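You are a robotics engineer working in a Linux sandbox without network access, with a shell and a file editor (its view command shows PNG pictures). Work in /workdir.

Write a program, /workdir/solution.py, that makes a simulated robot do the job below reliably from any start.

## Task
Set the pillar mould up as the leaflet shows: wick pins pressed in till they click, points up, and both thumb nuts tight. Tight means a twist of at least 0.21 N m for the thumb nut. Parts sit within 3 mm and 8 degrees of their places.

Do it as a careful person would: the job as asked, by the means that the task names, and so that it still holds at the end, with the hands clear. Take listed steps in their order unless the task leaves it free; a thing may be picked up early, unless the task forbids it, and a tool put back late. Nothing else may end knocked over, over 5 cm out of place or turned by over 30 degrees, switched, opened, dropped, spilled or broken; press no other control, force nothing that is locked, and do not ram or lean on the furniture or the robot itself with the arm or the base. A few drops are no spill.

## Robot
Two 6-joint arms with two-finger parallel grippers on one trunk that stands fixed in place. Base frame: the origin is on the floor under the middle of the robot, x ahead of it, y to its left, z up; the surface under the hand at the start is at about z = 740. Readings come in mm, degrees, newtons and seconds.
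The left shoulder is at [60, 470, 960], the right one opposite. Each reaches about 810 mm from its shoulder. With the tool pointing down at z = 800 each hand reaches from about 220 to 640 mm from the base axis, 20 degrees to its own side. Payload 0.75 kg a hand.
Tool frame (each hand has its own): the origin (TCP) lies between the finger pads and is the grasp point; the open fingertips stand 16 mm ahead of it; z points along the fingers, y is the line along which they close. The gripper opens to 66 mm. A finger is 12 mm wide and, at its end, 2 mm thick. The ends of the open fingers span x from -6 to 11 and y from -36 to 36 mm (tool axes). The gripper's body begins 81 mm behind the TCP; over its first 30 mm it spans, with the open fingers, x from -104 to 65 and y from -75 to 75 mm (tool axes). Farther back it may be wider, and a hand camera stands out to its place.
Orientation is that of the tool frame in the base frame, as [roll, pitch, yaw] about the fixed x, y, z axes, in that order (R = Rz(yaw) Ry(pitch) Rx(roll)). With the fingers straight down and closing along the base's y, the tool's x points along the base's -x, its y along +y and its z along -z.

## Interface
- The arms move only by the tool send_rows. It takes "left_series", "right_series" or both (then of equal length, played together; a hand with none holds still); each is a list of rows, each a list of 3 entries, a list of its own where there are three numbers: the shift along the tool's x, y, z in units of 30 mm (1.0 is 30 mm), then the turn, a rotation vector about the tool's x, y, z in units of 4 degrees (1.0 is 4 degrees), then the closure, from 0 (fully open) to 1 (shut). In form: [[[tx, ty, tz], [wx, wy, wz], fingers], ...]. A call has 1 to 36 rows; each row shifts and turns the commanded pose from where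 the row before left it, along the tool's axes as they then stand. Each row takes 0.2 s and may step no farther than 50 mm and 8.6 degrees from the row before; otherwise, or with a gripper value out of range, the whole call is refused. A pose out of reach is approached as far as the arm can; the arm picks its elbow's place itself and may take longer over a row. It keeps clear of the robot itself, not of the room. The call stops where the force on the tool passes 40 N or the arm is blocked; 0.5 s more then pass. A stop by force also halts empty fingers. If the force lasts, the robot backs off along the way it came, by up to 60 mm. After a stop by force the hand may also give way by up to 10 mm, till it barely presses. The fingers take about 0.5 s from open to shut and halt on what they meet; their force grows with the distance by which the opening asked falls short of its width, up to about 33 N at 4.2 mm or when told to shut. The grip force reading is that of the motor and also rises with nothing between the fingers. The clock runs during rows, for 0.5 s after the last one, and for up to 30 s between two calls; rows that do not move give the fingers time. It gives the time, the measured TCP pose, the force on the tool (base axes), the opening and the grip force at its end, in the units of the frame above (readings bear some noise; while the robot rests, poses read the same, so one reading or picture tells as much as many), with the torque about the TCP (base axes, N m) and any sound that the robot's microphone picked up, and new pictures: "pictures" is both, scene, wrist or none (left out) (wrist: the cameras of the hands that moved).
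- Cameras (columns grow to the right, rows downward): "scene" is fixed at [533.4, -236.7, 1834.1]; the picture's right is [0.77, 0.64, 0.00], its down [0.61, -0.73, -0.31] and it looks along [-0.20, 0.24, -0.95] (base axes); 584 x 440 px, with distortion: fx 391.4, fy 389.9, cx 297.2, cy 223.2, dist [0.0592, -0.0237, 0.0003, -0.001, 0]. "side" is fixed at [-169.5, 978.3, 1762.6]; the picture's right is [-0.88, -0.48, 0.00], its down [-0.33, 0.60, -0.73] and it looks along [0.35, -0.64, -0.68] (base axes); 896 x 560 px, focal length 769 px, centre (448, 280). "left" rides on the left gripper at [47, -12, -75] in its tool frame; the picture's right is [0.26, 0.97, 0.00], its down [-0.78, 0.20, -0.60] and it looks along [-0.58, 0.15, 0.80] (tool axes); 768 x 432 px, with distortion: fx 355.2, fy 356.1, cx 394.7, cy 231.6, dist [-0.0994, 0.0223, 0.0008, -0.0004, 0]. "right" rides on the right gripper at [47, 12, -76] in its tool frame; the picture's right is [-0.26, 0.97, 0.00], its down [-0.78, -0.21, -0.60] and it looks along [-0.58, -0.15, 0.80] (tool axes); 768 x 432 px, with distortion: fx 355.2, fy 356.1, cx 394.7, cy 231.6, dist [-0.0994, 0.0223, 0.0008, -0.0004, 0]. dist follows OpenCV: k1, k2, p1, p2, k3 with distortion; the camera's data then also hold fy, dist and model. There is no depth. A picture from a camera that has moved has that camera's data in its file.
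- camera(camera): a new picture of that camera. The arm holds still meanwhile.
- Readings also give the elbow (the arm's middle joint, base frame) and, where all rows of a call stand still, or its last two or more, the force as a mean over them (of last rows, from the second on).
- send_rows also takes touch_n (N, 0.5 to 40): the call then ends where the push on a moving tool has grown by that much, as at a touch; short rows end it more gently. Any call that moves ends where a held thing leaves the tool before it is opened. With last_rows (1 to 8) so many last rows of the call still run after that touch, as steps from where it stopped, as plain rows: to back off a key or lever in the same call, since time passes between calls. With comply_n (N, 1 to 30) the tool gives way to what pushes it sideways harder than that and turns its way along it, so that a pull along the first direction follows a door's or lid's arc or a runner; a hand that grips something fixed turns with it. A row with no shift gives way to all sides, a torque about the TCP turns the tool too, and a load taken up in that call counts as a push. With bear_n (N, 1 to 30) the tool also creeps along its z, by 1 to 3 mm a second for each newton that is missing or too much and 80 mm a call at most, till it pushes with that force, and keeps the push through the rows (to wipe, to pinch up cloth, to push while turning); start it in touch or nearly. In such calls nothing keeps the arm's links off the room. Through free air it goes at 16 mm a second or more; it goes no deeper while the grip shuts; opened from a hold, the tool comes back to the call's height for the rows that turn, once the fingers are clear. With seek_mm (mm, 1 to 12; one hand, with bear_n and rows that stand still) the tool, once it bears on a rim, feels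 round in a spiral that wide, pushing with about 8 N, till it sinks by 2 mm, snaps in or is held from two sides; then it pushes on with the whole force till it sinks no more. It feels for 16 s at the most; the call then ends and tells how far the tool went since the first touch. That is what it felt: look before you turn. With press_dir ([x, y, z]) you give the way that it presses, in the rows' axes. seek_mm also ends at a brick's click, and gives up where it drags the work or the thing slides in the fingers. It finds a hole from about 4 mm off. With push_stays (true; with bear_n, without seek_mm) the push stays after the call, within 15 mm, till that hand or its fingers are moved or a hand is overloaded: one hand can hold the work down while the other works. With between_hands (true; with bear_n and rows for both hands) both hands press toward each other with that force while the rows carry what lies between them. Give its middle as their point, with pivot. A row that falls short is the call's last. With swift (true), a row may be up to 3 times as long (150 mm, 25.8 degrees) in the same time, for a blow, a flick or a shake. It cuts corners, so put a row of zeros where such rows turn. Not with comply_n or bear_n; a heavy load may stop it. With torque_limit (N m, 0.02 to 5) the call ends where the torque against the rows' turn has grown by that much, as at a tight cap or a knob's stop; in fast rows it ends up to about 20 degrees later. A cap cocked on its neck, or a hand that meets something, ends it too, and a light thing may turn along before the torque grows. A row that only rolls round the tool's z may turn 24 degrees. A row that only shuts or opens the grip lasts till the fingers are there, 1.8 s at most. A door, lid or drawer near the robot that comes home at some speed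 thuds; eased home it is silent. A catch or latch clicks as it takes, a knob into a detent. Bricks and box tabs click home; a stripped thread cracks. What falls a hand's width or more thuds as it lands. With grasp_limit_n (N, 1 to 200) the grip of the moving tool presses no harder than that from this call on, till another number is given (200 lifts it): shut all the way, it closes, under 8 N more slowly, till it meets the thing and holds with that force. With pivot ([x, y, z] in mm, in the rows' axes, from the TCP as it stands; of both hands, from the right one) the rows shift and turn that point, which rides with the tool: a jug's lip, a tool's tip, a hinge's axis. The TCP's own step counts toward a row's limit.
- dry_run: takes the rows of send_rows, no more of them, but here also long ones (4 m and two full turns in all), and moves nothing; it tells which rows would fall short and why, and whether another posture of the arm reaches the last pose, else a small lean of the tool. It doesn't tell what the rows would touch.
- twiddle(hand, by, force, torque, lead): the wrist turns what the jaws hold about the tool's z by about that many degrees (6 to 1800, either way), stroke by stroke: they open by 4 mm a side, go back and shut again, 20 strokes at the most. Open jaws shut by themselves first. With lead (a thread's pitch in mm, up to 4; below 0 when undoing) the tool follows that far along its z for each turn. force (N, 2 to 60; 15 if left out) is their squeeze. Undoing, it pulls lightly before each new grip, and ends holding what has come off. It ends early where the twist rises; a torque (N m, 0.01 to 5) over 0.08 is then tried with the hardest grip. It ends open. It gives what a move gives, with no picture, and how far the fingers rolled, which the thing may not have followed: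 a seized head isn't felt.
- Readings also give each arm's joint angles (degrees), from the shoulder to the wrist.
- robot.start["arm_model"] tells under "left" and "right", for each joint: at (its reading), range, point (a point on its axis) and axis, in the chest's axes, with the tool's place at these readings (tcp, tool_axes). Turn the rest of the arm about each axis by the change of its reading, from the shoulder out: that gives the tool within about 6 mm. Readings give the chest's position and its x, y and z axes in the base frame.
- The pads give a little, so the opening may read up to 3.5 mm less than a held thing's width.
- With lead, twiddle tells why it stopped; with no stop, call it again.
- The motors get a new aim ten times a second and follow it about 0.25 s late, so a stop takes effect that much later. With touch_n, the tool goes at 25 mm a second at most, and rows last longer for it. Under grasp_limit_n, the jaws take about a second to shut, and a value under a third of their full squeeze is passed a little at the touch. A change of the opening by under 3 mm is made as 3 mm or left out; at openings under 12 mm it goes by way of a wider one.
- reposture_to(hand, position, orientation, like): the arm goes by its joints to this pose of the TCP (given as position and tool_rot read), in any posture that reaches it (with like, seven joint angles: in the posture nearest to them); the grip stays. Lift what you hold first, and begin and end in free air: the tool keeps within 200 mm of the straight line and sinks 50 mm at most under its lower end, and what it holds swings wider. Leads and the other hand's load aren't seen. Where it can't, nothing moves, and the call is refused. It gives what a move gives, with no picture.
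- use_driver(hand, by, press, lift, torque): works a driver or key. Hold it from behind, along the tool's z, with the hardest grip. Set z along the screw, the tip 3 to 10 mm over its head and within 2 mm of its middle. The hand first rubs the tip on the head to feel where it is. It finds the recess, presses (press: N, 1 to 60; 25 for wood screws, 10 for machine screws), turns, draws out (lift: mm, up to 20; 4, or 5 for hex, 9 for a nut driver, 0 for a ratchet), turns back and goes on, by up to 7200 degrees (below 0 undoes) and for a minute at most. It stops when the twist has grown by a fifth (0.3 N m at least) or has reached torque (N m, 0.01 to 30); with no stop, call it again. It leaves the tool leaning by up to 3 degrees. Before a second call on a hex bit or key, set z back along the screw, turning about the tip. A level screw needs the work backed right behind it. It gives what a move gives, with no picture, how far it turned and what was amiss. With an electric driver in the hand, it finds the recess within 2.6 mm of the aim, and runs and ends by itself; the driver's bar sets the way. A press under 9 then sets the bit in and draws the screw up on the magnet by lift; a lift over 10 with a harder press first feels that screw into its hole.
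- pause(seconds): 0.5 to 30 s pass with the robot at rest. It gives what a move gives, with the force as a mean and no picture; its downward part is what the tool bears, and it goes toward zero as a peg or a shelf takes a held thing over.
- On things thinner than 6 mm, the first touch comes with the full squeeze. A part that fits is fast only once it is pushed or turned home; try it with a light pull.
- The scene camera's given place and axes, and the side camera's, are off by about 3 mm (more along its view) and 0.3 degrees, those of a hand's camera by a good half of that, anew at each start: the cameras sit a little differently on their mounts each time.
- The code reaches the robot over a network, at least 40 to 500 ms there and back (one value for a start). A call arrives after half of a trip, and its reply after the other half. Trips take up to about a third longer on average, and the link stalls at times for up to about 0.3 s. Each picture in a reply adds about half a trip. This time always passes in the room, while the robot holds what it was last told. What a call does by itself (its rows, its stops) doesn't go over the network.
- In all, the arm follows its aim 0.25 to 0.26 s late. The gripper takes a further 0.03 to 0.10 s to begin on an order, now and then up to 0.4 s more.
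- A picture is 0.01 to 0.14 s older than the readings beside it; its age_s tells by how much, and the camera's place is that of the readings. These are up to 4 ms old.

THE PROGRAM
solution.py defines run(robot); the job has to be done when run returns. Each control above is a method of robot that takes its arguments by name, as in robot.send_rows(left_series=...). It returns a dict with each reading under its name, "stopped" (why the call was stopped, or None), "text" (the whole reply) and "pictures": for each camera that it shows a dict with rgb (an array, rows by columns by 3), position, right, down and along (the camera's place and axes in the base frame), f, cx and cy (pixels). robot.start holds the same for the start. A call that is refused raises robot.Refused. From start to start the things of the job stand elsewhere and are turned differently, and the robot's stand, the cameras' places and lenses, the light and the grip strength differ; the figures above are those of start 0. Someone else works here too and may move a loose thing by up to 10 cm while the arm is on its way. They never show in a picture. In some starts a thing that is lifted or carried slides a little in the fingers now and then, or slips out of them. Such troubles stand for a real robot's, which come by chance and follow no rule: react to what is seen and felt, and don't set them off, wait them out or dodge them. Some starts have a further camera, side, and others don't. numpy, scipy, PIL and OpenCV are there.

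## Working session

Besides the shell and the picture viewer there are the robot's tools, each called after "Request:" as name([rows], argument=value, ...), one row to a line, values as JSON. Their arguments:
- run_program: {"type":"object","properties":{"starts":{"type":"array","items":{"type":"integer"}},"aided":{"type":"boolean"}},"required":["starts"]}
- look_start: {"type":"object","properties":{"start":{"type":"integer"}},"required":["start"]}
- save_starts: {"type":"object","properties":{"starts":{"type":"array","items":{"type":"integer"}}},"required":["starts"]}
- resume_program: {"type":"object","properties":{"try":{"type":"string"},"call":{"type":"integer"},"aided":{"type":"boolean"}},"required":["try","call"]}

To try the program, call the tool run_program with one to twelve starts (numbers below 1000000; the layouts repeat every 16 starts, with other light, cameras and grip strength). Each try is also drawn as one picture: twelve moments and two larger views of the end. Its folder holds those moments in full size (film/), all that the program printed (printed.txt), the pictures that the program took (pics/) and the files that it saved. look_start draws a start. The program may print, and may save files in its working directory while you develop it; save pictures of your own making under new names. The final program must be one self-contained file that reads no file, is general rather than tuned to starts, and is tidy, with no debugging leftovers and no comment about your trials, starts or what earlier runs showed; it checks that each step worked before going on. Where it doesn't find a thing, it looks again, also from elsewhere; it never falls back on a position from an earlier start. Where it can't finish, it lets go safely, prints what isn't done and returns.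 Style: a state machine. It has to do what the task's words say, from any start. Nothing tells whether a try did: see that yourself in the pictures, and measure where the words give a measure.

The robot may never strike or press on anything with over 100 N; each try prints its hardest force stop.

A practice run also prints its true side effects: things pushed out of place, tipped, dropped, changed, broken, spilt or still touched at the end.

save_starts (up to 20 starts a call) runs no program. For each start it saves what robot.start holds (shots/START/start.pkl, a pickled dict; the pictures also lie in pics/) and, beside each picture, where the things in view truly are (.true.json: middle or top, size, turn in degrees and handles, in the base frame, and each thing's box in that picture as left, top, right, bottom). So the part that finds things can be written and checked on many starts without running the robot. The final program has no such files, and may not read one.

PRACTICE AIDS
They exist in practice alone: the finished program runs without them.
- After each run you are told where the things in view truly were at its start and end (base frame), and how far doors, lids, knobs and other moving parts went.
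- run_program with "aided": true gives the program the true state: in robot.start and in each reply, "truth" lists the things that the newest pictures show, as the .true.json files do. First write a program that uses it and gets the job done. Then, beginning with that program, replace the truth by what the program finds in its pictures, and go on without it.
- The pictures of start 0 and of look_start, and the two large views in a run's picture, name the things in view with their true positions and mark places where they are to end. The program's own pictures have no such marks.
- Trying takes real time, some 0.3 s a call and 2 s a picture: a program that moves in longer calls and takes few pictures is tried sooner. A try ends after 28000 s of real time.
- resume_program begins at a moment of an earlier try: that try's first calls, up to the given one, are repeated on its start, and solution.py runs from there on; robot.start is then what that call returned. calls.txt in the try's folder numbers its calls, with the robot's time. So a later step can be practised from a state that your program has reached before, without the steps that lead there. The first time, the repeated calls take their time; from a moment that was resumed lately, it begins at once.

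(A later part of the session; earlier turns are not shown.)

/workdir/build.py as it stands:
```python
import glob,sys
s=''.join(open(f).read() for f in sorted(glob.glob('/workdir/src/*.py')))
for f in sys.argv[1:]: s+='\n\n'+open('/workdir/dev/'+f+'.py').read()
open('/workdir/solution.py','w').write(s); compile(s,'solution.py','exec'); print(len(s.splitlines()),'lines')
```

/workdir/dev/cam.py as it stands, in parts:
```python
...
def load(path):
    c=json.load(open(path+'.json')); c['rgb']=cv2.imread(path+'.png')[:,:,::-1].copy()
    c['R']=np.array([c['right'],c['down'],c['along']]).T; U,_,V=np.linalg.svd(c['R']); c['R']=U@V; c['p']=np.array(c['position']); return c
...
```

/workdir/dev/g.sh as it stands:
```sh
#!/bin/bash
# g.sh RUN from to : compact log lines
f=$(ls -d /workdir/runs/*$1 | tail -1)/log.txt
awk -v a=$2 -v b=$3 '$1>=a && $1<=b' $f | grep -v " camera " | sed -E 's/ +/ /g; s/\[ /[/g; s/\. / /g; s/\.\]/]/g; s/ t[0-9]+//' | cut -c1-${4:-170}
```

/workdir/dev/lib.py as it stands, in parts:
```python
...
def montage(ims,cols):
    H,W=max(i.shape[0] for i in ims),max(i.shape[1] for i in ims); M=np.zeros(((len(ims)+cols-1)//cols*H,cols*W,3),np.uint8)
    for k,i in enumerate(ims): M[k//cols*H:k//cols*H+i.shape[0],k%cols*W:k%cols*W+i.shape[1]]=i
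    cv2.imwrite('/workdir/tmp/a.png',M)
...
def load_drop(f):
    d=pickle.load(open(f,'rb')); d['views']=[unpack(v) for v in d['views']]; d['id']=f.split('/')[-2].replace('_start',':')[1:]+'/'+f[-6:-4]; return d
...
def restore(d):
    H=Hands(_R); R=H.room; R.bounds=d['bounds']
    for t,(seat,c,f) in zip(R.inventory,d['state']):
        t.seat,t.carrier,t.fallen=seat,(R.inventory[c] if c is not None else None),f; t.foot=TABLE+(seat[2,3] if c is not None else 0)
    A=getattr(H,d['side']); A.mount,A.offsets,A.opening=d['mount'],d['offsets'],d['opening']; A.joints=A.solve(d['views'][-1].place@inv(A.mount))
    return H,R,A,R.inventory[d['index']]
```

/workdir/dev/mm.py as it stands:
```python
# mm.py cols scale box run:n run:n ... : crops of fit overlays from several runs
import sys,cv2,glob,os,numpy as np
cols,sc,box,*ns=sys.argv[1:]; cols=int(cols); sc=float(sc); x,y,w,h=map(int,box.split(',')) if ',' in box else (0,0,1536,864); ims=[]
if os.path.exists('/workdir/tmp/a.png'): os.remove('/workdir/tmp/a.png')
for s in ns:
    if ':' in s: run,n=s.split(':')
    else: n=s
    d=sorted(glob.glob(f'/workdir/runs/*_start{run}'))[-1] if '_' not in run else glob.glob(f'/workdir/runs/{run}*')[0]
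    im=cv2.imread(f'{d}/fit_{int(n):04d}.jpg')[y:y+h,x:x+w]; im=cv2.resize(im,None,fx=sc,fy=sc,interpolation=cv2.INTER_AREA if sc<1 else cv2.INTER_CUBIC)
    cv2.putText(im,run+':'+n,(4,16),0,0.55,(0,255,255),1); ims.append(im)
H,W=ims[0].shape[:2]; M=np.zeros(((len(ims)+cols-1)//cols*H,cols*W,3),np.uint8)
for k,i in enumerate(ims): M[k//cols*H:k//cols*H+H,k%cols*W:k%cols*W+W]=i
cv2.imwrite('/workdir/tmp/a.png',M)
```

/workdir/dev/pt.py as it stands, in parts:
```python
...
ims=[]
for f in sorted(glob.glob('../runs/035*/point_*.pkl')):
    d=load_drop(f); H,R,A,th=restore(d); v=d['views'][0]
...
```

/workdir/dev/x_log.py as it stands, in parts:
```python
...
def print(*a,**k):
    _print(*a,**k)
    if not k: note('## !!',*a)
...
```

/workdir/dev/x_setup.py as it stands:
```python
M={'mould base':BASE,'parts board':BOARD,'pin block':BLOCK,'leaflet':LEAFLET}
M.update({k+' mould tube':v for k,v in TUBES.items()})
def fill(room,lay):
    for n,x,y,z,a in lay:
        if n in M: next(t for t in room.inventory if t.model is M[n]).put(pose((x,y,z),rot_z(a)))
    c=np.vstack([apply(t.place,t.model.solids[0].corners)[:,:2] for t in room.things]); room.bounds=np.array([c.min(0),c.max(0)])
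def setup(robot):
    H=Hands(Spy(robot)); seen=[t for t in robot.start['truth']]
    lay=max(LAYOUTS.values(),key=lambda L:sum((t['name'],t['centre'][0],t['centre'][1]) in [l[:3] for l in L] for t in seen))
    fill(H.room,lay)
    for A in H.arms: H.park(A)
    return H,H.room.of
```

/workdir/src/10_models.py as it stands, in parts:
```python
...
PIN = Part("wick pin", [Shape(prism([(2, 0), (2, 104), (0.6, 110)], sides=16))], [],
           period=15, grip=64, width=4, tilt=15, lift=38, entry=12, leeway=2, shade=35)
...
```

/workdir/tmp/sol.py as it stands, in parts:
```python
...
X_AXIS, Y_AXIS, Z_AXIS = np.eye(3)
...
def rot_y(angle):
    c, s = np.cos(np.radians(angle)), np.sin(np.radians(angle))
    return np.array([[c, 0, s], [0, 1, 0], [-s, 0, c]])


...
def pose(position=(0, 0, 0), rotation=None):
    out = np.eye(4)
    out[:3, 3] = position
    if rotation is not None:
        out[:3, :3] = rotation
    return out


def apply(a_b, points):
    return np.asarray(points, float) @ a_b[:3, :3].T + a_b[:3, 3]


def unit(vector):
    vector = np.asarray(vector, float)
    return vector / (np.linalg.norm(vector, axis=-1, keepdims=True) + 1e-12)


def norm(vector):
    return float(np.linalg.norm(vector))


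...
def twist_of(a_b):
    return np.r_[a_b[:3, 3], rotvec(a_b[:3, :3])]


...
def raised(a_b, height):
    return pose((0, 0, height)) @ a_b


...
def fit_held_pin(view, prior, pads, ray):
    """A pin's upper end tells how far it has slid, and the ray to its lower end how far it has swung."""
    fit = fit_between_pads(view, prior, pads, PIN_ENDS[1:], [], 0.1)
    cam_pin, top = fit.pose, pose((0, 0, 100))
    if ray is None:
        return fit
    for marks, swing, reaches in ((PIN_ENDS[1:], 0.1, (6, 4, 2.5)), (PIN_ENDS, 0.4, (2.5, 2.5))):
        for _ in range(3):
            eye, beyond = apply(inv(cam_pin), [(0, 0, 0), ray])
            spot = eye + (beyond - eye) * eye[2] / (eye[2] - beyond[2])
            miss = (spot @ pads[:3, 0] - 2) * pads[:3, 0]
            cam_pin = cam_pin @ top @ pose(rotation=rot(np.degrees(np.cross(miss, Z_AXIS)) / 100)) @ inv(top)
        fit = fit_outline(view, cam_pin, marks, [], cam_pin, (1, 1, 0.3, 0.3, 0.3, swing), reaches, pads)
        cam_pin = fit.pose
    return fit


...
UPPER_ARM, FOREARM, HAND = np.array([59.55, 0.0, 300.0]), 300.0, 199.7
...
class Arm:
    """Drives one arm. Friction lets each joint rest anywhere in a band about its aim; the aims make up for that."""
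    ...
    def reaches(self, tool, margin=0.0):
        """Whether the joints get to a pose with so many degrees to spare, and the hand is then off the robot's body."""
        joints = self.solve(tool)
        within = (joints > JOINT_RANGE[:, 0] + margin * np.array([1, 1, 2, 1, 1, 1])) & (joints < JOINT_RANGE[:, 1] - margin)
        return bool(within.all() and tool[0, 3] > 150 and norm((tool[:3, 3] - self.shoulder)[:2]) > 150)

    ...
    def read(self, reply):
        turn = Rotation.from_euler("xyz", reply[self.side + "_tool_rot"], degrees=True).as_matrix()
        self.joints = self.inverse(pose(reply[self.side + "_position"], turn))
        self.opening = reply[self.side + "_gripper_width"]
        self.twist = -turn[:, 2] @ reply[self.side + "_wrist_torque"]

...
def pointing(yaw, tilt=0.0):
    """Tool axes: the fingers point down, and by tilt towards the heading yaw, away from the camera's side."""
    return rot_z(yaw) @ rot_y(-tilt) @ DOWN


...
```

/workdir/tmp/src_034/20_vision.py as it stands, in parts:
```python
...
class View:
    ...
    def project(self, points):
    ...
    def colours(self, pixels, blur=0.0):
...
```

View /workdir/tmp/a.png

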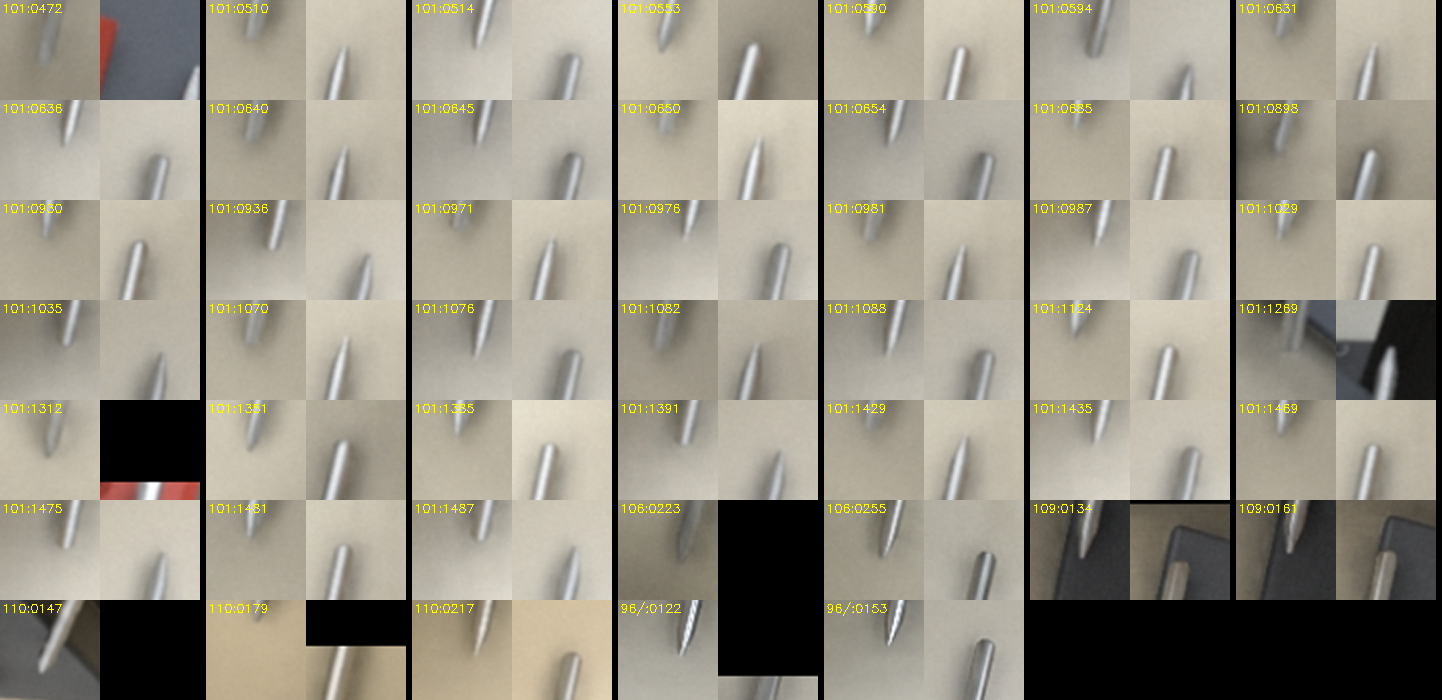

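```bash
cd /workdir/dev && grep -n "def colours" -A10 ../src/20_vision.py; grep -n "def project" -A12 ../src/20_vision.py; cat > pt2.py <<'E'
from lib import *
L='FFTTTFF TFTFTTT TFFTFTT FFTFTTF TTTFFTT FTFTTTT TTTTT'.replace(' ','')
def pointedness(view,cam_pin,W=7,blur=0.6):
    """upper end"""
    eye=inv(cam_pin)[:3,3]; side=unit(np.cross(eye,Z_AXIS))
    s,u=np.arange(88,124,0.5),np.arange(-W,W+.1,0.25)
    pix=view.project(apply(cam_pin,s[:,None,None]*Z_AXIS+u[:,None]*side))
    if np.any(pix<0) or np.any(pix>view.size): return 0,0
    strip=view.colours(pix,0.6); strip=strip-np.linspace(strip[:,:4].mean(1),strip[:,-4:].mean(1),len(u),axis=1)
    res=[]
    ends=np.arange(101,120,0.5)
    for end in ends:
        prof=strip[(s>end-14)&(s<end-7)].mean(0); r=[]
        for slope in (0,0.7/6):
            k=1-slope*np.clip(s-end+6,0,6)
            model=np.stack([np.interp(u/k[:,None],u,c,0,0) for c in prof.T],-1)*(s<end)[:,None,None]
            model=cv2.GaussianBlur(model,(0,0),0.01,sigmaY=blur/0.5)
            r.append(((strip-model)[s>95]**2).sum())
        res.append(r)
    res=np.array(res); return np.log(res[:,0].min()/res[:,1].min()),ends[res.min(1).argmin()]
D=[]
for f in sorted(glob.glob('../runs/035*/point_*.pkl')):
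    d=load_drop(f); H,R,A,th=restore(d); v=d['views'][0]; D.append((f,v,inv(v.place)@th.place))
for W,blur in ((7,0.6),(5,0.6),(4,0.6),(7,1.0),(5,1.0),(4,1)):
    o=[]
    for l,(f,v,cp) in zip(L,D):
        a,b=pointedness(v,cp,W,blur),pointedness(v,cp@pose(2*PIN.centre,rot_y(180)),W,blur)
        if l=='F': a,b=b,a
        o.append((a[0],b[0]))
    o=np.array(o); print(W,blur,np.sort(o[:,0]-o[:,1])[:12],np.median(o,0))
E
python3 pt2.py
```

```text
37:    def colours(self, pixels, blur=0.0):
38-        if blur not in self.blurred:
39-            self.blurred[blur] = cv2.GaussianBlur(self.rgb, (0, 0), blur) if blur else self.rgb
40-        count = pixels.size // 2
41-        grid = np.resize(pixels.astype(np.float32), (count // 256 + 1, 256, 2))
42-        values = cv2.remap(self.blurred[blur], grid, None, cv2.INTER_LINEAR, borderMode=cv2.BORDER_REPLICATE)
43-        return values.reshape(-1, 3)[:count].reshape(pixels.shape[:-1] + (3,))
44-
45-
46-class Outline:
47-    """The visible outline of some shapes: points in the thing's frame, their pixels and outward normals.
19:    def project(self, points):
20-        x, y = np.moveaxis(points[..., :2] / np.maximum(points[..., 2:], 1e-3), -1, 0)
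21-        k1, k2, p1, p2, k3 = self.dist
22-        r2 = np.minimum(x * x + y * y, 2.5)
23-        gain = 1 + r2 * (k1 + r2 * (k2 + r2 * k3))
24-        x, y = np.clip(x, -5, 5), np.clip(y, -5, 5)
25-        return np.stack([x * gain + 2 * p1 * x * y + p2 * (r2 + 2 * x * x),
26-                         y * gain + p1 * (r2 + 2 * y * y) + 2 * p2 * x * y], -1) * self.focal + self.middle
27-
28-    def rays(self, pixels):
29-        matrix = np.array([[self.focal[0], 0, self.middle[0]], [0, self.focal[1], self.middle[1]], [0, 0, 1]])
30-        flat = cv2.undistortPointsIter(np.asarray(pixels, float).reshape(-1, 1, 2), matrix, self.dist, None, None,
31-                                       (cv2.TERM_CRITERIA_COUNT, 20, 0)).reshape(-1, 2)
7 0.6 [-1.11 -1.1  -1.05 -0.97 -0.93 -0.89 -0.83 -0.83 -0.81 -0.72 -0.6  -0.34] [-0.32 -0.59]
5 0.6 [-1.22 -1.17 -1.12 -1.01 -0.96 -0.95 -0.9  -0.9  -0.89 -0.87 -0.73 -0.4 ] [-0.67 -0.71]
4 0.6 [-1.24 -1.19 -1.17 -1.07 -1.05 -0.96 -0.87 -0.83 -0.77 -0.66 -0.63 -0.47] [-0.75 -0.79]
7 1.0 [-1.12 -1.1  -1.04 -1.   -0.97 -0.9  -0.85 -0.84 -0.8  -0.76 -0.56 -0.4 ] [-0.37 -0.58]
5 1.0 [-1.19 -1.14 -1.12 -1.01 -1.   -0.98 -0.88 -0.87 -0.86 -0.85 -0.72 -0.49] [-0.64 -0.68]
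4 1 [-1.26 -1.23 -1.11 -1.09 -1.04 -1.02 -0.9  -0.87 -0.78 -0.76 -0.66 -0.47] [-0.71 -0.72]
```

```bash
cd /workdir/dev && cat > pt3.py <<'E'
exec(open('pt2.py').read().split('for W,blur')[0])
ims=[]
for l,(f,v,cp) in zip(L,D):
    if l=='F': cp=cp@pose(2*PIN.centre,rot_y(180))
    eye=inv(cp)[:3,3]; side=unit(np.cross(eye,Z_AXIS)); s,u=np.r_[np.arange(125,85,-0.25),np.arange(25,-15,-0.25)],np.arange(-7,7.1,0.25)
    ims.append(v.colours(v.project(apply(cp,s[:,None,None]*Z_AXIS+u[:,None]*side)))[:,:,::-1].astype(np.uint8))
montage(ims,24)
E
python3 pt3.py
```

```text
(no output)
```

View /workdir/tmp/a.png

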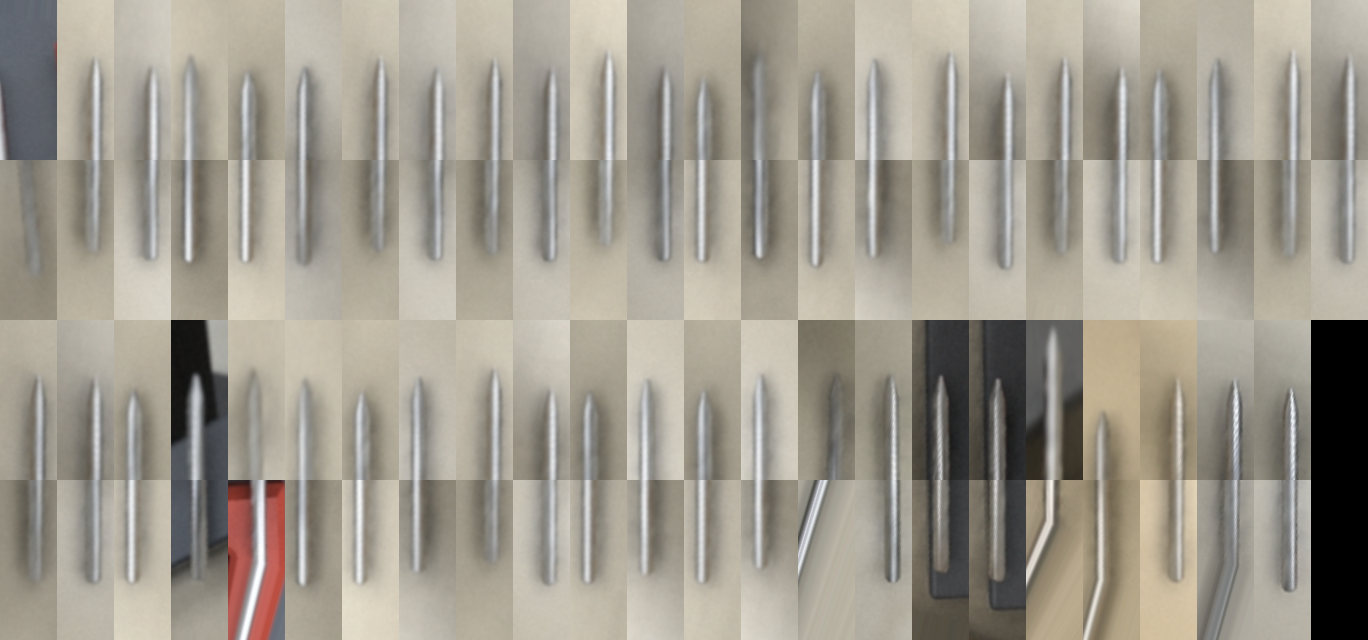

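```bash
cd /workdir/dev && cat > pt4.py <<'E'
exec(open('pt2.py').read().split('for W,blur')[0])
def bluntness(view,cam_pin,h,mode,sm):
    side=unit(np.cross(inv(cam_pin)[:3,3],Z_AXIS))
    pix=view.project(apply(cam_pin,np.arange(88,126,0.5)[:,None,None]*Z_AXIS+np.arange(-6,6.1,0.5)[:,None]*side))
    if np.any(pix[:56]<0) or np.any(pix[:56]>view.size): return np.nan
    strip=view.colours(pix,sm)
    if mode==1: strip=strip[:,2:]-strip[:,:-2]
    if mode==2: strip=strip[:,4:-4]-(strip[:,8:]+strip[:,:-8])/2
    if mode==3: strip=strip-strip.mean(1,keepdims=True)
    strip=strip.reshape(len(strip),-1)
    step=np.linalg.norm(strip[h:]-strip[:-h],axis=1); e=20+step[20:64].argmax()
    d=strip[e-18:e-12].mean(0)-strip[e+h+4:e+h+8].mean(0)
    return step[e]/norm(d), (strip[e]-strip[e+h])@d/(d@d), (strip[e-2]-strip[e+h+4:e+h+8].mean(0))@d/(d@d)
for mode in (0,1,2,3):
  for h in (3,4):
    o=[]
    for l,(f,v,cp) in zip(L,D):
        a,b=bluntness(v,cp,h,mode,0.6),bluntness(v,cp@pose(2*PIN.centre,rot_y(180)),h,mode,0.6)
        if l=='F': a,b=b,a
        o.append((np.ones(3)*a,np.ones(3)*b))
    o=np.array(o)
    for k in range(3): print(mode,h,k,np.sort(o[:,1,k]-o[:,0,k])[:6],np.nanpercentile(o[:,0,k],(50,90,100)),np.nanpercentile(o[:,1,k],(0,10,50)))
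E
python3 pt4.py
```

```text
0 3 0 [-0.07 -0.06 -0.05 -0.05 -0.04 -0.03] [0.32 0.41 0.57] [0.21 0.27 0.5 ]
0 3 1 [-0.04 -0.04 -0.02 -0.02 -0.01 -0.  ] [0.23 0.33 0.44] [0.19 0.22 0.43]
0 3 2 [-0.12 -0.03 -0.01  0.    0.04  0.04] [0.56 0.76 0.91] [0.54 0.6  0.79]
0 4 0 [-0.08 -0.07 -0.07 -0.06 -0.05 -0.04] [0.4  0.5  0.72] [0.27 0.33 0.58]
0 4 1 [-0.06 -0.05 -0.03 -0.03 -0.03 -0.02] [0.31 0.41 0.52] [0.24 0.27 0.5 ]
0 4 2 [-0.06 -0.03  0.01  0.01  0.01  0.04] [0.6  0.78 0.91] [0.55 0.63 0.82]
1 3 0 [-0.19 -0.17 -0.1  -0.09  0.02  0.04] [0.43 0.57 0.88] [0.34 0.46 0.74]
1 3 1 [-0.24 -0.13 -0.07 -0.04 -0.03 -0.03] [0.35 0.45 0.47] [0.2  0.36 0.65]
1 3 2 [-0.53 -0.36 -0.33 -0.28 -0.24 -0.23] [0.74 0.92 1.1 ] [0.42 0.53 0.83]
1 4 0 [-0.17 -0.14 -0.1  -0.05 -0.02 -0.01] [0.49 0.66 0.95] [0.42 0.52 0.84]
1 4 1 [-0.39 -0.14 -0.07 -0.04 -0.04 -0.03] [0.43 0.53 0.63] [0.17 0.4  0.77]
1 4 2 [-0.53 -0.43 -0.39 -0.32 -0.31 -0.28] [0.78 0.97 1.12] [0.46 0.56 0.84]
2 3 0 [-0.39 -0.08 -0.06 -0.05 -0.02  0.01] [0.41 0.58 1.16] [0.37 0.46 0.75]
2 3 1 [-0.21 -0.2  -0.17 -0.12 -0.08  0.  ] [0.37 0.48 0.74] [0.2  0.36 0.65]
2 3 2 [-0.51 -0.4  -0.4  -0.37 -0.3  -0.26] [0.76 0.96 1.04] [0.35 0.56 0.84]
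2 4 0 [-0.07 -0.06 -0.05 -0.04 -0.02 -0.01] [0.5  0.67 1.06] [0.43 0.52 0.84]
2 4 1 [-0.29 -0.09 -0.07 -0.03 -0.02 -0.02] [0.44 0.56 0.75] [0.15 0.46 0.78]
2 4 2 [-0.59 -0.42 -0.41 -0.4  -0.39 -0.26] [0.78 0.94 1.06] [0.36 0.58 0.83]
3 3 0 [-0.18 -0.08 -0.04 -0.01  0.02  0.02] [0.4  0.51 0.68] [0.31 0.39 0.62]
3 3 1 [-0.16 -0.12 -0.05 -0.01  0.    0.01] [0.32 0.39 0.45] [0.14 0.3  0.55]
3 3 2 [-0.36 -0.3  -0.26 -0.24 -0.21 -0.19] [0.67 0.87 0.94] [0.39 0.54 0.83]
3 4 0 [-0.23 -0.06 -0.03 -0.01  0.    0.01] [0.47 0.6  0.86] [0.39 0.47 0.7 ]
3 4 1 [-0.26 -0.09 -0.06  0.01  0.02  0.04] [0.38 0.48 0.55] [0.11 0.36 0.64]
3 4 2 [-0.34 -0.29 -0.23 -0.19 -0.18 -0.16] [0.72 0.87 0.98] [0.42 0.57 0.83]
```

```bash
cd /workdir/dev && cat > pt5.py <<'E'
exec(open('pt2.py').read().split('for W,blur')[0])
def pointedness(view,cam_pin,mode,B,tip,ln):
    s,u=np.arange(84,124,0.5),np.arange(-7,7.1,0.5)
    pix=view.project(apply(cam_pin,s[:,None,None]*Z_AXIS+u[:,None]*unit(np.cross(inv(cam_pin)[:3,3],Z_AXIS))))
    if np.any(pix[:64]<0) or np.any(pix[:64]>view.size): return 0
    strip=view.colours(pix,0.6); res=[]; blur=B/norm(pix[53,0]-pix[52,0])
    strip=strip-np.linspace(strip[:,:2].mean(1),strip[:,-2:].mean(1),len(u),axis=1)
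    f=(lambda x:x) if mode==0 else (lambda x:x[:,2:]-x[:,:-2])
    for end in np.arange(101,119,0.5):
        prof=strip[(s>end-14)&(s<end-7)].mean(0); r=[]
        for slope,c in [(0,0)]+[((1-tip)/ln,c) for c in np.arange(-3,3.1,1)]:
            k=1-slope*np.clip(s-end+ln,0,ln)
            model=np.stack([np.interp((u-c)/k[:,None]+c,u,ch,0,0) for ch in prof.T],-1)*(s<end)[:,None,None]
            r.append((f(strip-cv2.GaussianBlur(model,(0,0),0.01,sigmaY=blur))[s>95]**2).sum())
        res.append(r)
    res=np.array(res); return np.log(res[:,0].min()/res[:,1:].min())
for a in itertools.product((0,1),(0.8,1.3),(0.3,0.1),(6,)):
    o=[]
    for l,(f,v,cp) in zip(L,D):
        x,y=pointedness(v,cp,*a),pointedness(v,cp@pose(2*PIN.centre,rot_y(180)),*a)
        o.append((y,x) if l=='F' else (x,y))
    o=np.array(o); print(a,np.sort(o[:,0]-o[:,1])[:9],np.sort(o[:,0])[:4],np.sort(o[:,1])[-7:],np.median(o,0))
E
python3 pt5.py
```

```text
(0, 0.8, 0.3, 6) [-0.21 -0.2  -0.14 -0.14 -0.13 -0.07 -0.06 -0.04 -0.04] [-0.13  0.02  0.05  0.09] [0.42 0.44 0.46 0.46 0.51 0.51 0.54] [0.47 0.09]
(0, 0.8, 0.1, 6) [-0.36 -0.34 -0.32 -0.32 -0.27 -0.27 -0.25 -0.23 -0.15] [-0.25 -0.03  0.    0.07] [0.44 0.45 0.45 0.47 0.48 0.51 0.52] [0.32 0.02]
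(0, 1.3, 0.3, 6) [-0.24 -0.22 -0.17 -0.16 -0.15 -0.1  -0.09 -0.06 -0.05] [-0.15  0.01  0.06  0.08] [0.41 0.44 0.45 0.46 0.51 0.52 0.53] [0.45 0.04]
(0, 1.3, 0.1, 6) [-0.4  -0.37 -0.36 -0.36 -0.31 -0.31 -0.28 -0.27 -0.19] [-0.27 -0.09 -0.01  0.05] [0.45 0.46 0.47 0.49 0.49 0.53 0.54] [0.29 0.  ]
(1, 0.8, 0.3, 6) [-0.29 -0.21 -0.21 -0.19 -0.07 -0.03  0.06  0.09  0.15] [-0.58 -0.55 -0.45 -0.44] [0.   0.   0.   0.   0.   0.1  0.12] [ 0.05 -0.55]
(1, 0.8, 0.1, 6) [-0.5  -0.36 -0.29 -0.23 -0.23 -0.16 -0.12 -0.05 -0.04] [-0.79 -0.69 -0.68 -0.66] [-0.07  0.    0.    0.    0.    0.    0.15] [-0.19 -0.56]
(1, 1.3, 0.3, 6) [-0.3  -0.2  -0.18 -0.18 -0.1  -0.05  0.02  0.09  0.09] [-0.55 -0.53 -0.49 -0.44] [0.   0.   0.   0.   0.04 0.11 0.12] [ 0.07 -0.54]
(1, 1.3, 0.1, 6) [-0.54 -0.32 -0.31 -0.29 -0.23 -0.18 -0.18 -0.11 -0.08] [-0.8  -0.73 -0.72 -0.7 ] [0.   0.   0.   0.   0.   0.01 0.16] [-0.17 -0.55]
```

```bash
cd /workdir/dev && cat > h1.py <<'E'
from lib import *
for f in sorted(glob.glob('../runs/035*/hunt_*.pkl')):
    d=pickle.load(open(f,'rb'))
    if d['name']!='wick pin': continue
    T=[(t['centre'],t['tilt']) for t in d['truth'] if 'wick' in t['name'] and t['tilt']>20]
    print(f[17:20],f[-8:-4],d['near'].round()[:2],len(d['views']),T[:1],end=' |')
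E
python3 h1.py; cd ..; grep "## choose\|## point" runs/035_start101/log.txt | awk '$1>460 && $1<720' | cut -c1-110 | sed 's/## choose PICK left wick pin//; s/array//' | tr '\n' ';'
```

```text
101 0196 [489. 150.] 5 [([386.0, 45.0, 772.0], 90)] |101 0211 [669. 150.] 5 [([386.0, 45.0, 772.0], 90)] |101 0227 [545. 321.] 5 [([386.0, 45.0, 772.0], 90)] |101 0243 [392. 255.] 5 [([386.0, 45.0, 772.0], 90)] |101 0259 [392.  44.] 5 [([386.0, 45.0, 772.0], 90)] |101 0275 [545. -22.] 5 [([386.0, 45.0, 772.0], 90)] |101 0301 [489. 150.] 5 [([386.0, 45.0, 772.0], 90)] |101 0316 [669. 150.] 5 [([386.0, 45.0, 772.0], 90)] |101 0332 [545. 321.] 5 [([386.0, 45.0, 772.0], 90)] |101 0348 [392. 255.] 5 [([386.0, 45.0, 772.0], 90)] |101 0364 [392.  44.] 5 [([386.0, 45.0, 772.0], 90)] |101 0406 [484. 177.] 5 [([421.0, 93.0, 760.0], 90)] |101 0420 [664. 177.] 5 [([421.0, 93.0, 760.0], 90)] |101 0436 [540. 348.] 5 [([421.0, 93.0, 760.0], 90)] |101 0452 [392. 283.] 5 [([421.0, 93.0, 760.0], 90)] |101 0468 [392.  71.] 5 [([421.0, 93.0, 760.0], 90)] |101 0817 [488. 237.] 5 [([452.0, 122.0, 742.0], 90)] |101 0831 [668. 237.] 5 [([452.0, 122.0, 742.0], 90)] |101 0847 [544. 408.] 5 [([452.0, 122.0, 742.0], 90)] |101 0863 [392. 343.] 5 [([452.0, 122.0, 742.0], 90)] |101 0879 [392. 131.] 5 [([452.0, 122.0, 742.0], 90)] |101 0894 [544.  66.] 5 [([452.0, 122.0, 742.0], 90)] |101 1265 [392.  42.] 5 [([381.0, 76.0, 772.0], 90)] |101 1308 [392.  76.] 5 [([426.0, 95.0, 761.0], 112)] |103 0247 [354. 121.] 5 [([276.0, 96.0, 772.0], 90)] |105 0089 [390. 194.] 5 [([374.0, 243.0, 742.0], 90)] |105 0105 [570. 194.] 5 [([374.0, 243.0, 742.0], 90)] |105 0121 [446. 366.] 5 [([374.0, 243.0, 742.0], 90)] |105 0137 [299. 300.] 5 [([374.0, 243.0, 742.0], 90)] |105 0153 [299.  89.] 5 [([374.0, 243.0, 742.0], 90)] |105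 0169 [446.  23.] 5 [([374.0, 243.0, 742.0], 90)] |105 0195 [390. 194.] 5 [([374.0, 243.0, 742.0], 90)] |105 0211 [570. 194.] 5 [([374.0, 243.0, 742.0], 90)] |106 0137 [448. 253.] 5 [([406.0, 181.0, 742.0], 90)] |106 0172 [472. 289.] 5 [([306.0, 318.0, 742.0], 90)] |106 0187 [652. 289.] 5 [([306.0, 318.0, 742.0], 90)] |106 0203 [528. 355.] 5 [([306.0, 318.0, 742.0], 90)] |106 0219 [346. 355.] 5 [([306.0, 318.0, 742.0], 90)] |106 0330 [459. 331.] 5 [([546.0, 302.0, 742.0], 90)] |106 0369 [493. 317.] 5 [([557.0, 372.0, 742.0], 90)] |109 0130 [448. 230.] 5 [([415.0, 201.0, 760.0], 90)] |110 0142 [454. 123.] 5 [([384.0, 29.0, 752.0], 79)] |110 0364 [501. 275.] 5 [([463.0, 246.0, 742.0], 90)] |96/ 0091 [495. 240.] 5 [([447.0, 273.0, 742.0], 90)] |468  tilt 70 (([480., 255., 742.]), 90, 49);472 ## point True;507  tilt 55 (([545., 267., 761.]), 0, 38);510 ## point False;510  tilt 70 (([480., 255., 742.]), 90, 25);514 ## point True;550  tilt 85 (([480., 255., 742.]), 90, 35);553 ## point True;587  tilt 55 (([545., 267., 761.]), 0, 38);590 ## point False;590  tilt 70 (([480., 255., 742.]), 90, 25);594 ## point True;628  tilt 55 (([545., 267., 761.]), 0, 38);631 ## point False;631  tilt 70 (([480., 255., 742.]), 90, 25);636 ## point False;636  tilt 55 (([545., 267., 761.]), 0, 38);640 ## point False;640  tilt 75 (([480., 255., 742.]), 90, 36);645 ## point False;645  tilt 55 (([545., 267., 761.]), 0, 38);650 ## point False;650  tilt 70 (([480., 255., 742.]), 90, 25);654 ## point True;682  tilt 55 (([545., 267., 761.]), 0, 38);685 ## point True;
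```

```bash
cd /workdir/dev && python3 - <<'E'
import cv2,glob,numpy as np
ims=[]
for s in (104,107,111,98,105,110):
    fs=sorted(glob.glob(f'../runs/035_start{s}/hunt_*.pkl'))
    import pickle
    d=pickle.load(open(fs[-1] if s!=105 else fs[0],'rb')); im=cv2.imdecode(d['views'][0]['rgb'],1)[::-1,::-1,::-1].copy(); im=cv2.resize(im,None,fx=0.65,fy=0.65,interpolation=cv2.INTER_AREA); cv2.putText(im,str(s),(4,16),0,0.6,(0,255,255),1); ims.append(im)
cv2.imwrite('../tmp/a.png',np.vstack([np.hstack(ims[:3]),np.hstack(ims[3:])]))
E
cd ..; grep -h "## hunt bridge" runs/035*/log.txt | cut -c1-150
```

```text
412 ## hunt bridge bar [ 456. -149.  756.] lean 0 [([455.0, -149.0, 757.0], -88.0, 0)]
360 ## hunt bridge bar [ 435. -218.  749.] lean 3 [([437.0, -212.0, 750.0], -45.0, 33)]
379 ## hunt bridge bar [ 417. -134.  754.] lean 11 [([414.0, -135.0, 752.0], -94.0, 13)]
319 ## hunt bridge bar [ 431. -141.  757.] lean 11 [([424.0, -157.0, 763.0], -93.0, 7)]
```

View /workdir/tmp/a.png

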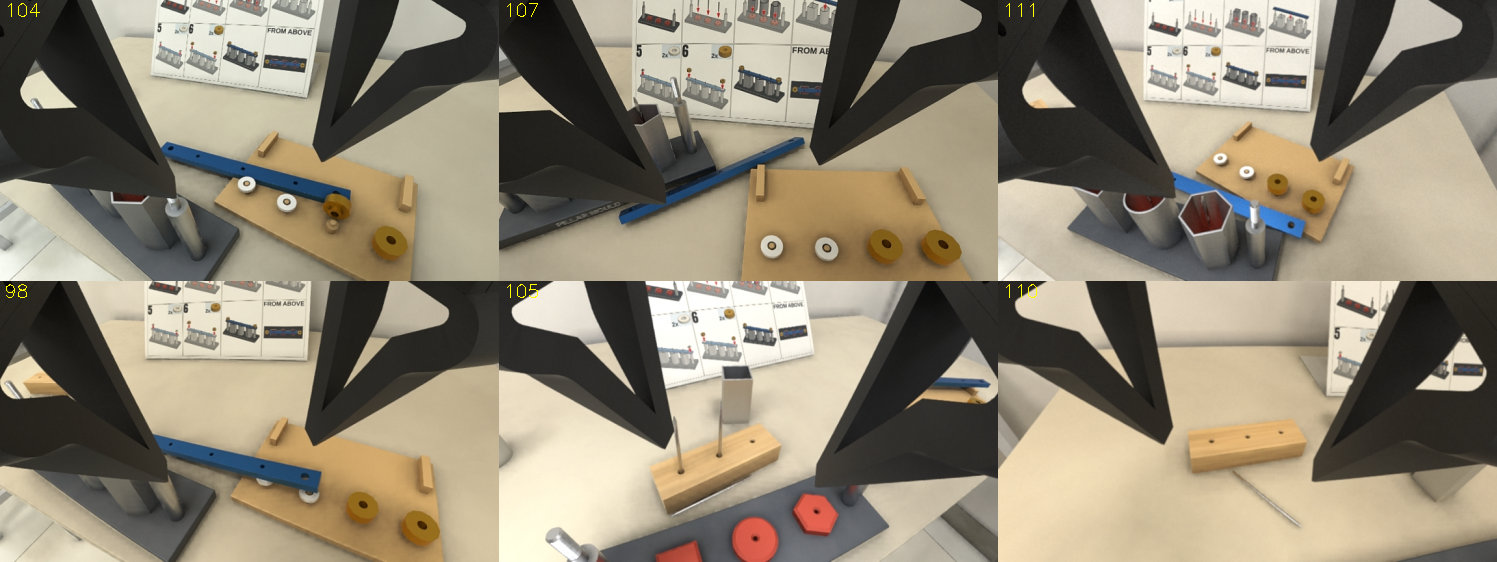

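```bash
cd /workdir && grep "##\|hold\|fit b" runs/035_start98/log.txt | awk '$1>=320 && $1<=433' | sed -E 's/ +/ /g' | cut -c1-100 | head -50; cd dev; python3 mm.py 2 0.45 all 035_start98:$(ls ../runs/035_start98/fit_03[3-9]*.jpg ../runs/035_start98/fit_0432.jpg | sed -E 's/.*fit_0*([0-9]+).jpg/\1/' | sed -n '1,3p;$p' | tr '\n' ' ')
```

```text
323 fit bridge bar 0.80 155 d [10.3 0.4 3. 1. 2.7 1. ]
323 fit bridge bar 0.54 101 d [ 0.5 0.1 4.5 0.5 -0.9 0.1]
323 fit bridge bar 0.90 175 d [ 8.6 0.1 -1. 0.1 2.3 0.9]
325 fit bridge bar 0.90 186 d [ 0.4 0.1 -0.1 -0.2 0.6 0.1]
338 fit base 1.00 56 d [0.8 0.1 0.8 0.1 0.1 0.3]
338 hold bridge bar 1.00 207 slid [ 3.8 -0.1 -2.9] [-0.4 -0.9 -0.6]
356 ## probe bridge bar tilt 30 [-0.52 -0.89 -5.06]
358 hold bridge bar 0.98 160 slid [-0.3 0.1 0.2] [0.3 0.4 0.5]
358 ## sink False [ -2. 0.43 -27.98]
362 fit base 1.00 53 d [ 0.8 -0.6 0.5 -0. 0. -0.1]
362 hold bridge bar 1.00 208 slid [ 0.5 0. -0.5] [ 0. -0. 0.]
386 ## probe bridge bar tilt 30 [ 0.65 -0.01 -7.13]
388 hold bridge bar 0.98 166 slid [-0. 0. 0.2] [ 0.1 -0.4 0.2]
388 ## sink False [ -1.06 0.59 -27.77]
393 fit base 1.00 51 d [ 0.8 -0.7 0.4 -0. 0. -0. ]
393 hold bridge bar 1.00 211 slid [ 0.1 0. -0.2] [-0. -0.1 -0. ]
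400 ## probe bridge bar tilt 30 [-1.66 1.87 -1.07]
404 fit base 0.98 55 d [ 0. -0.1 0.6 -0. 0.1 -0.1]
404 hold bridge bar 1.00 212 slid [ 0. -0. 0.] [-0. 0.1 0. ]
413 ## probe bridge bar tilt 29 [ 0.27 0.18 -6.16]
415 hold bridge bar 0.98 169 slid [-0.1 -0. 0.2] [ 0. -0.2 0. ]
415 ## sink False [ -0.96 0.83 -27.89]
418 fit base 0.98 50 d [ 0.7 0.1 0.4 -0. 0. 0.1]
418 hold bridge bar 0.99 209 slid [ 0.1 0. -0.2] [-0. -0.2 -0. ]
426 ## probe bridge bar tilt 29 [ 0.61 1.03 -6.03]
428 hold bridge bar 0.95 164 slid [ 0. 0.1 -1.3] [0.3 6. 0.5]
428 ## sink False [ 0.15 0.39 -22.95]
432 fit base 1.00 14 d [-0.2 0.3 0. -0. 0. 0. ]
432 fit base 0.00 0 d [ 0. 0. -0. 0. -0. -0.]
432 fit base 0.83 15 d [ 0.2 -0.1 -0. -0. -0. 0.4]
432 ## !! fit: the base is not where it was
```

View /workdir/tmp/a.png

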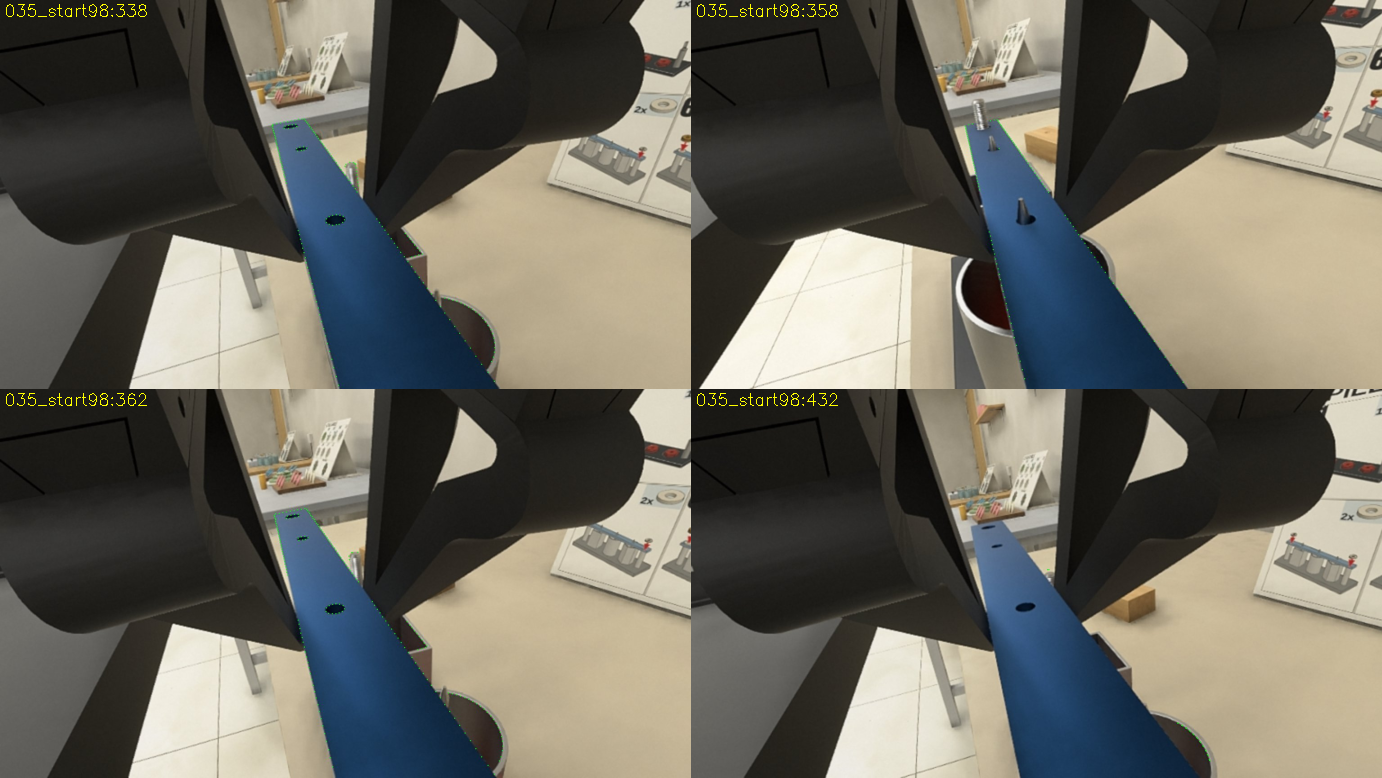

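```bash
cd /workdir && ls runs/035_start98/film | head -20; python3 -c "
import cv2
im=cv2.imread('start0/pics/000_side.png'); print(im.shape)
"; bash dev/g.sh 035_start98 356 359 150; bash dev/g.sh 035_start98 426 429 150
```

```text
00_0s.png
01_36s.png
02_73s.png
03_103s.png
04_156s.png
05_221s.png
06_339s.png
07_468s.png
08_605s.png
09_709s.png
10_835s.png
11_943s.png
(560, 896, 3)
356 swing<probe<fit r [348 -32.4 883.2] F [-1 -2 4] T 0.11 w 21.6 33 
356 ## probe bridge bar tilt 30 [-0.52 -0.89 -5.06]
357 glide<sink<fit r [348.6 -30.9 860.5] F [0 -4 12] T 0.24 w 21.6 32 
358 hold bridge bar 0.98 160 slid [-0.3 0.1 0.2] [0.3 0.4 0.5]
358 ## sink False [-2 0.43 -27.98]
359 glide<fit<fit r [350.5 -31.8 913.4] F [-1 -2 -10] T -0.14 w 21.6 32 
426 swing<probe<fit r [350.4 -32.9 881.7] F [-6 -6 1] T -0.01 w 21.6 33 
426 ## probe bridge bar tilt 29 [0.61 1.03 -6.03]
427 glide<sink<fit r [349.2 -31 863.8] F [-6 -9 18] T 0.14 w 21.6 33 
428 hold bridge bar 0.95 164 slid [0 0.1 -1.3] [0.3 6 0.5]
428 ## sink False [0.15 0.39 -22.95]
429 glide<fit<fit r [351.3 -32.1 914.2] F [-0 -1 -10] T -0.15 w 21.6 33 
```

View /workdir/runs/035_start98/film.png

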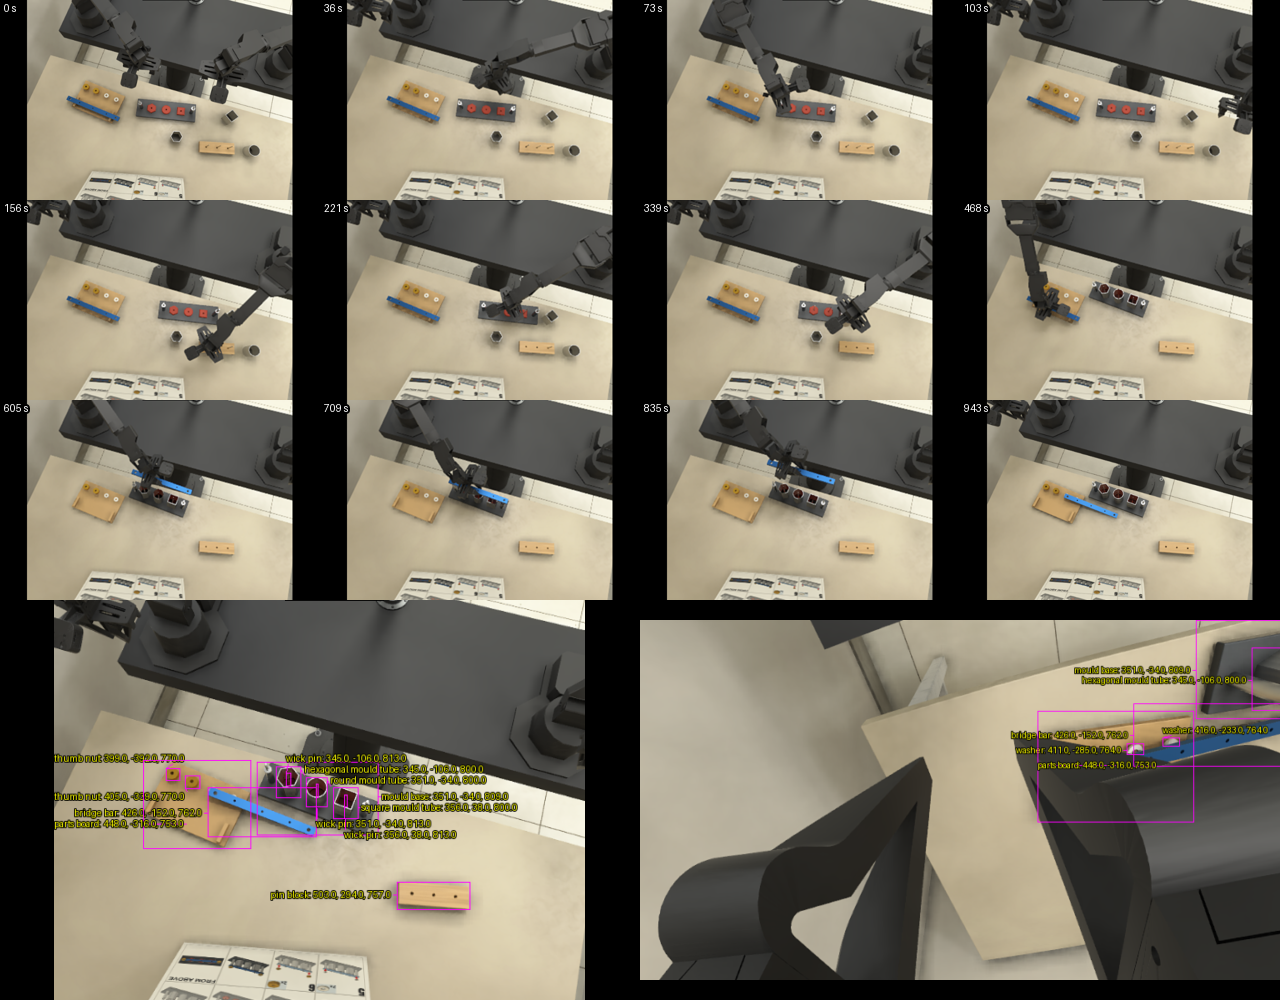

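```bash
cd /workdir && cat > dev/x_body.py <<'E'
def run(robot):
    A=Arm(robot,'left')
    def ok(g):
        tw=twist_of(inv(A.tool)@raised(g,150)); tw2=twist_of(inv(raised(g,150))@g)
        r=robot.dry_run(left_series=[[(t[:3]/30).tolist(),(t[3:]/4).tolist(),0] for t in (tw,tw2)])
        m=re.findall(r'row 2[^;]*;[^)\n]*',r['text']); return m[-1][-90:] if m else 'ok' if 'short' not in r['text'] else r['text'][-100:]
    for x,y,z,yaw,tilt in [(150,150,780,0,0),(180,150,760,0,0),(210,150,760,0,0),(240,150,760,0,0),(280,150,760,0,30),(320,150,760,0,30),(320,150,760,0,50),(360,150,760,0,50),(400,150,760,0,50),(380,150,780,0,70),(420,150,780,0,70),(260,470,760,0,0),(380,470,760,0,40),(450,470,760,0,55)]:
        g=pose((x,y,z),pointing(yaw,tilt)); print(x,y,z,tilt,(g[:3,3]-HAND*g[:3,2]).round(),A.reaches(g),ok(g))
E
python3 build.py x_body; cat tmp/mock_a.txt | grep -c OK;  grep -v OK tmp/mock_a.txt | head
```

```text
2055 lines
0
```

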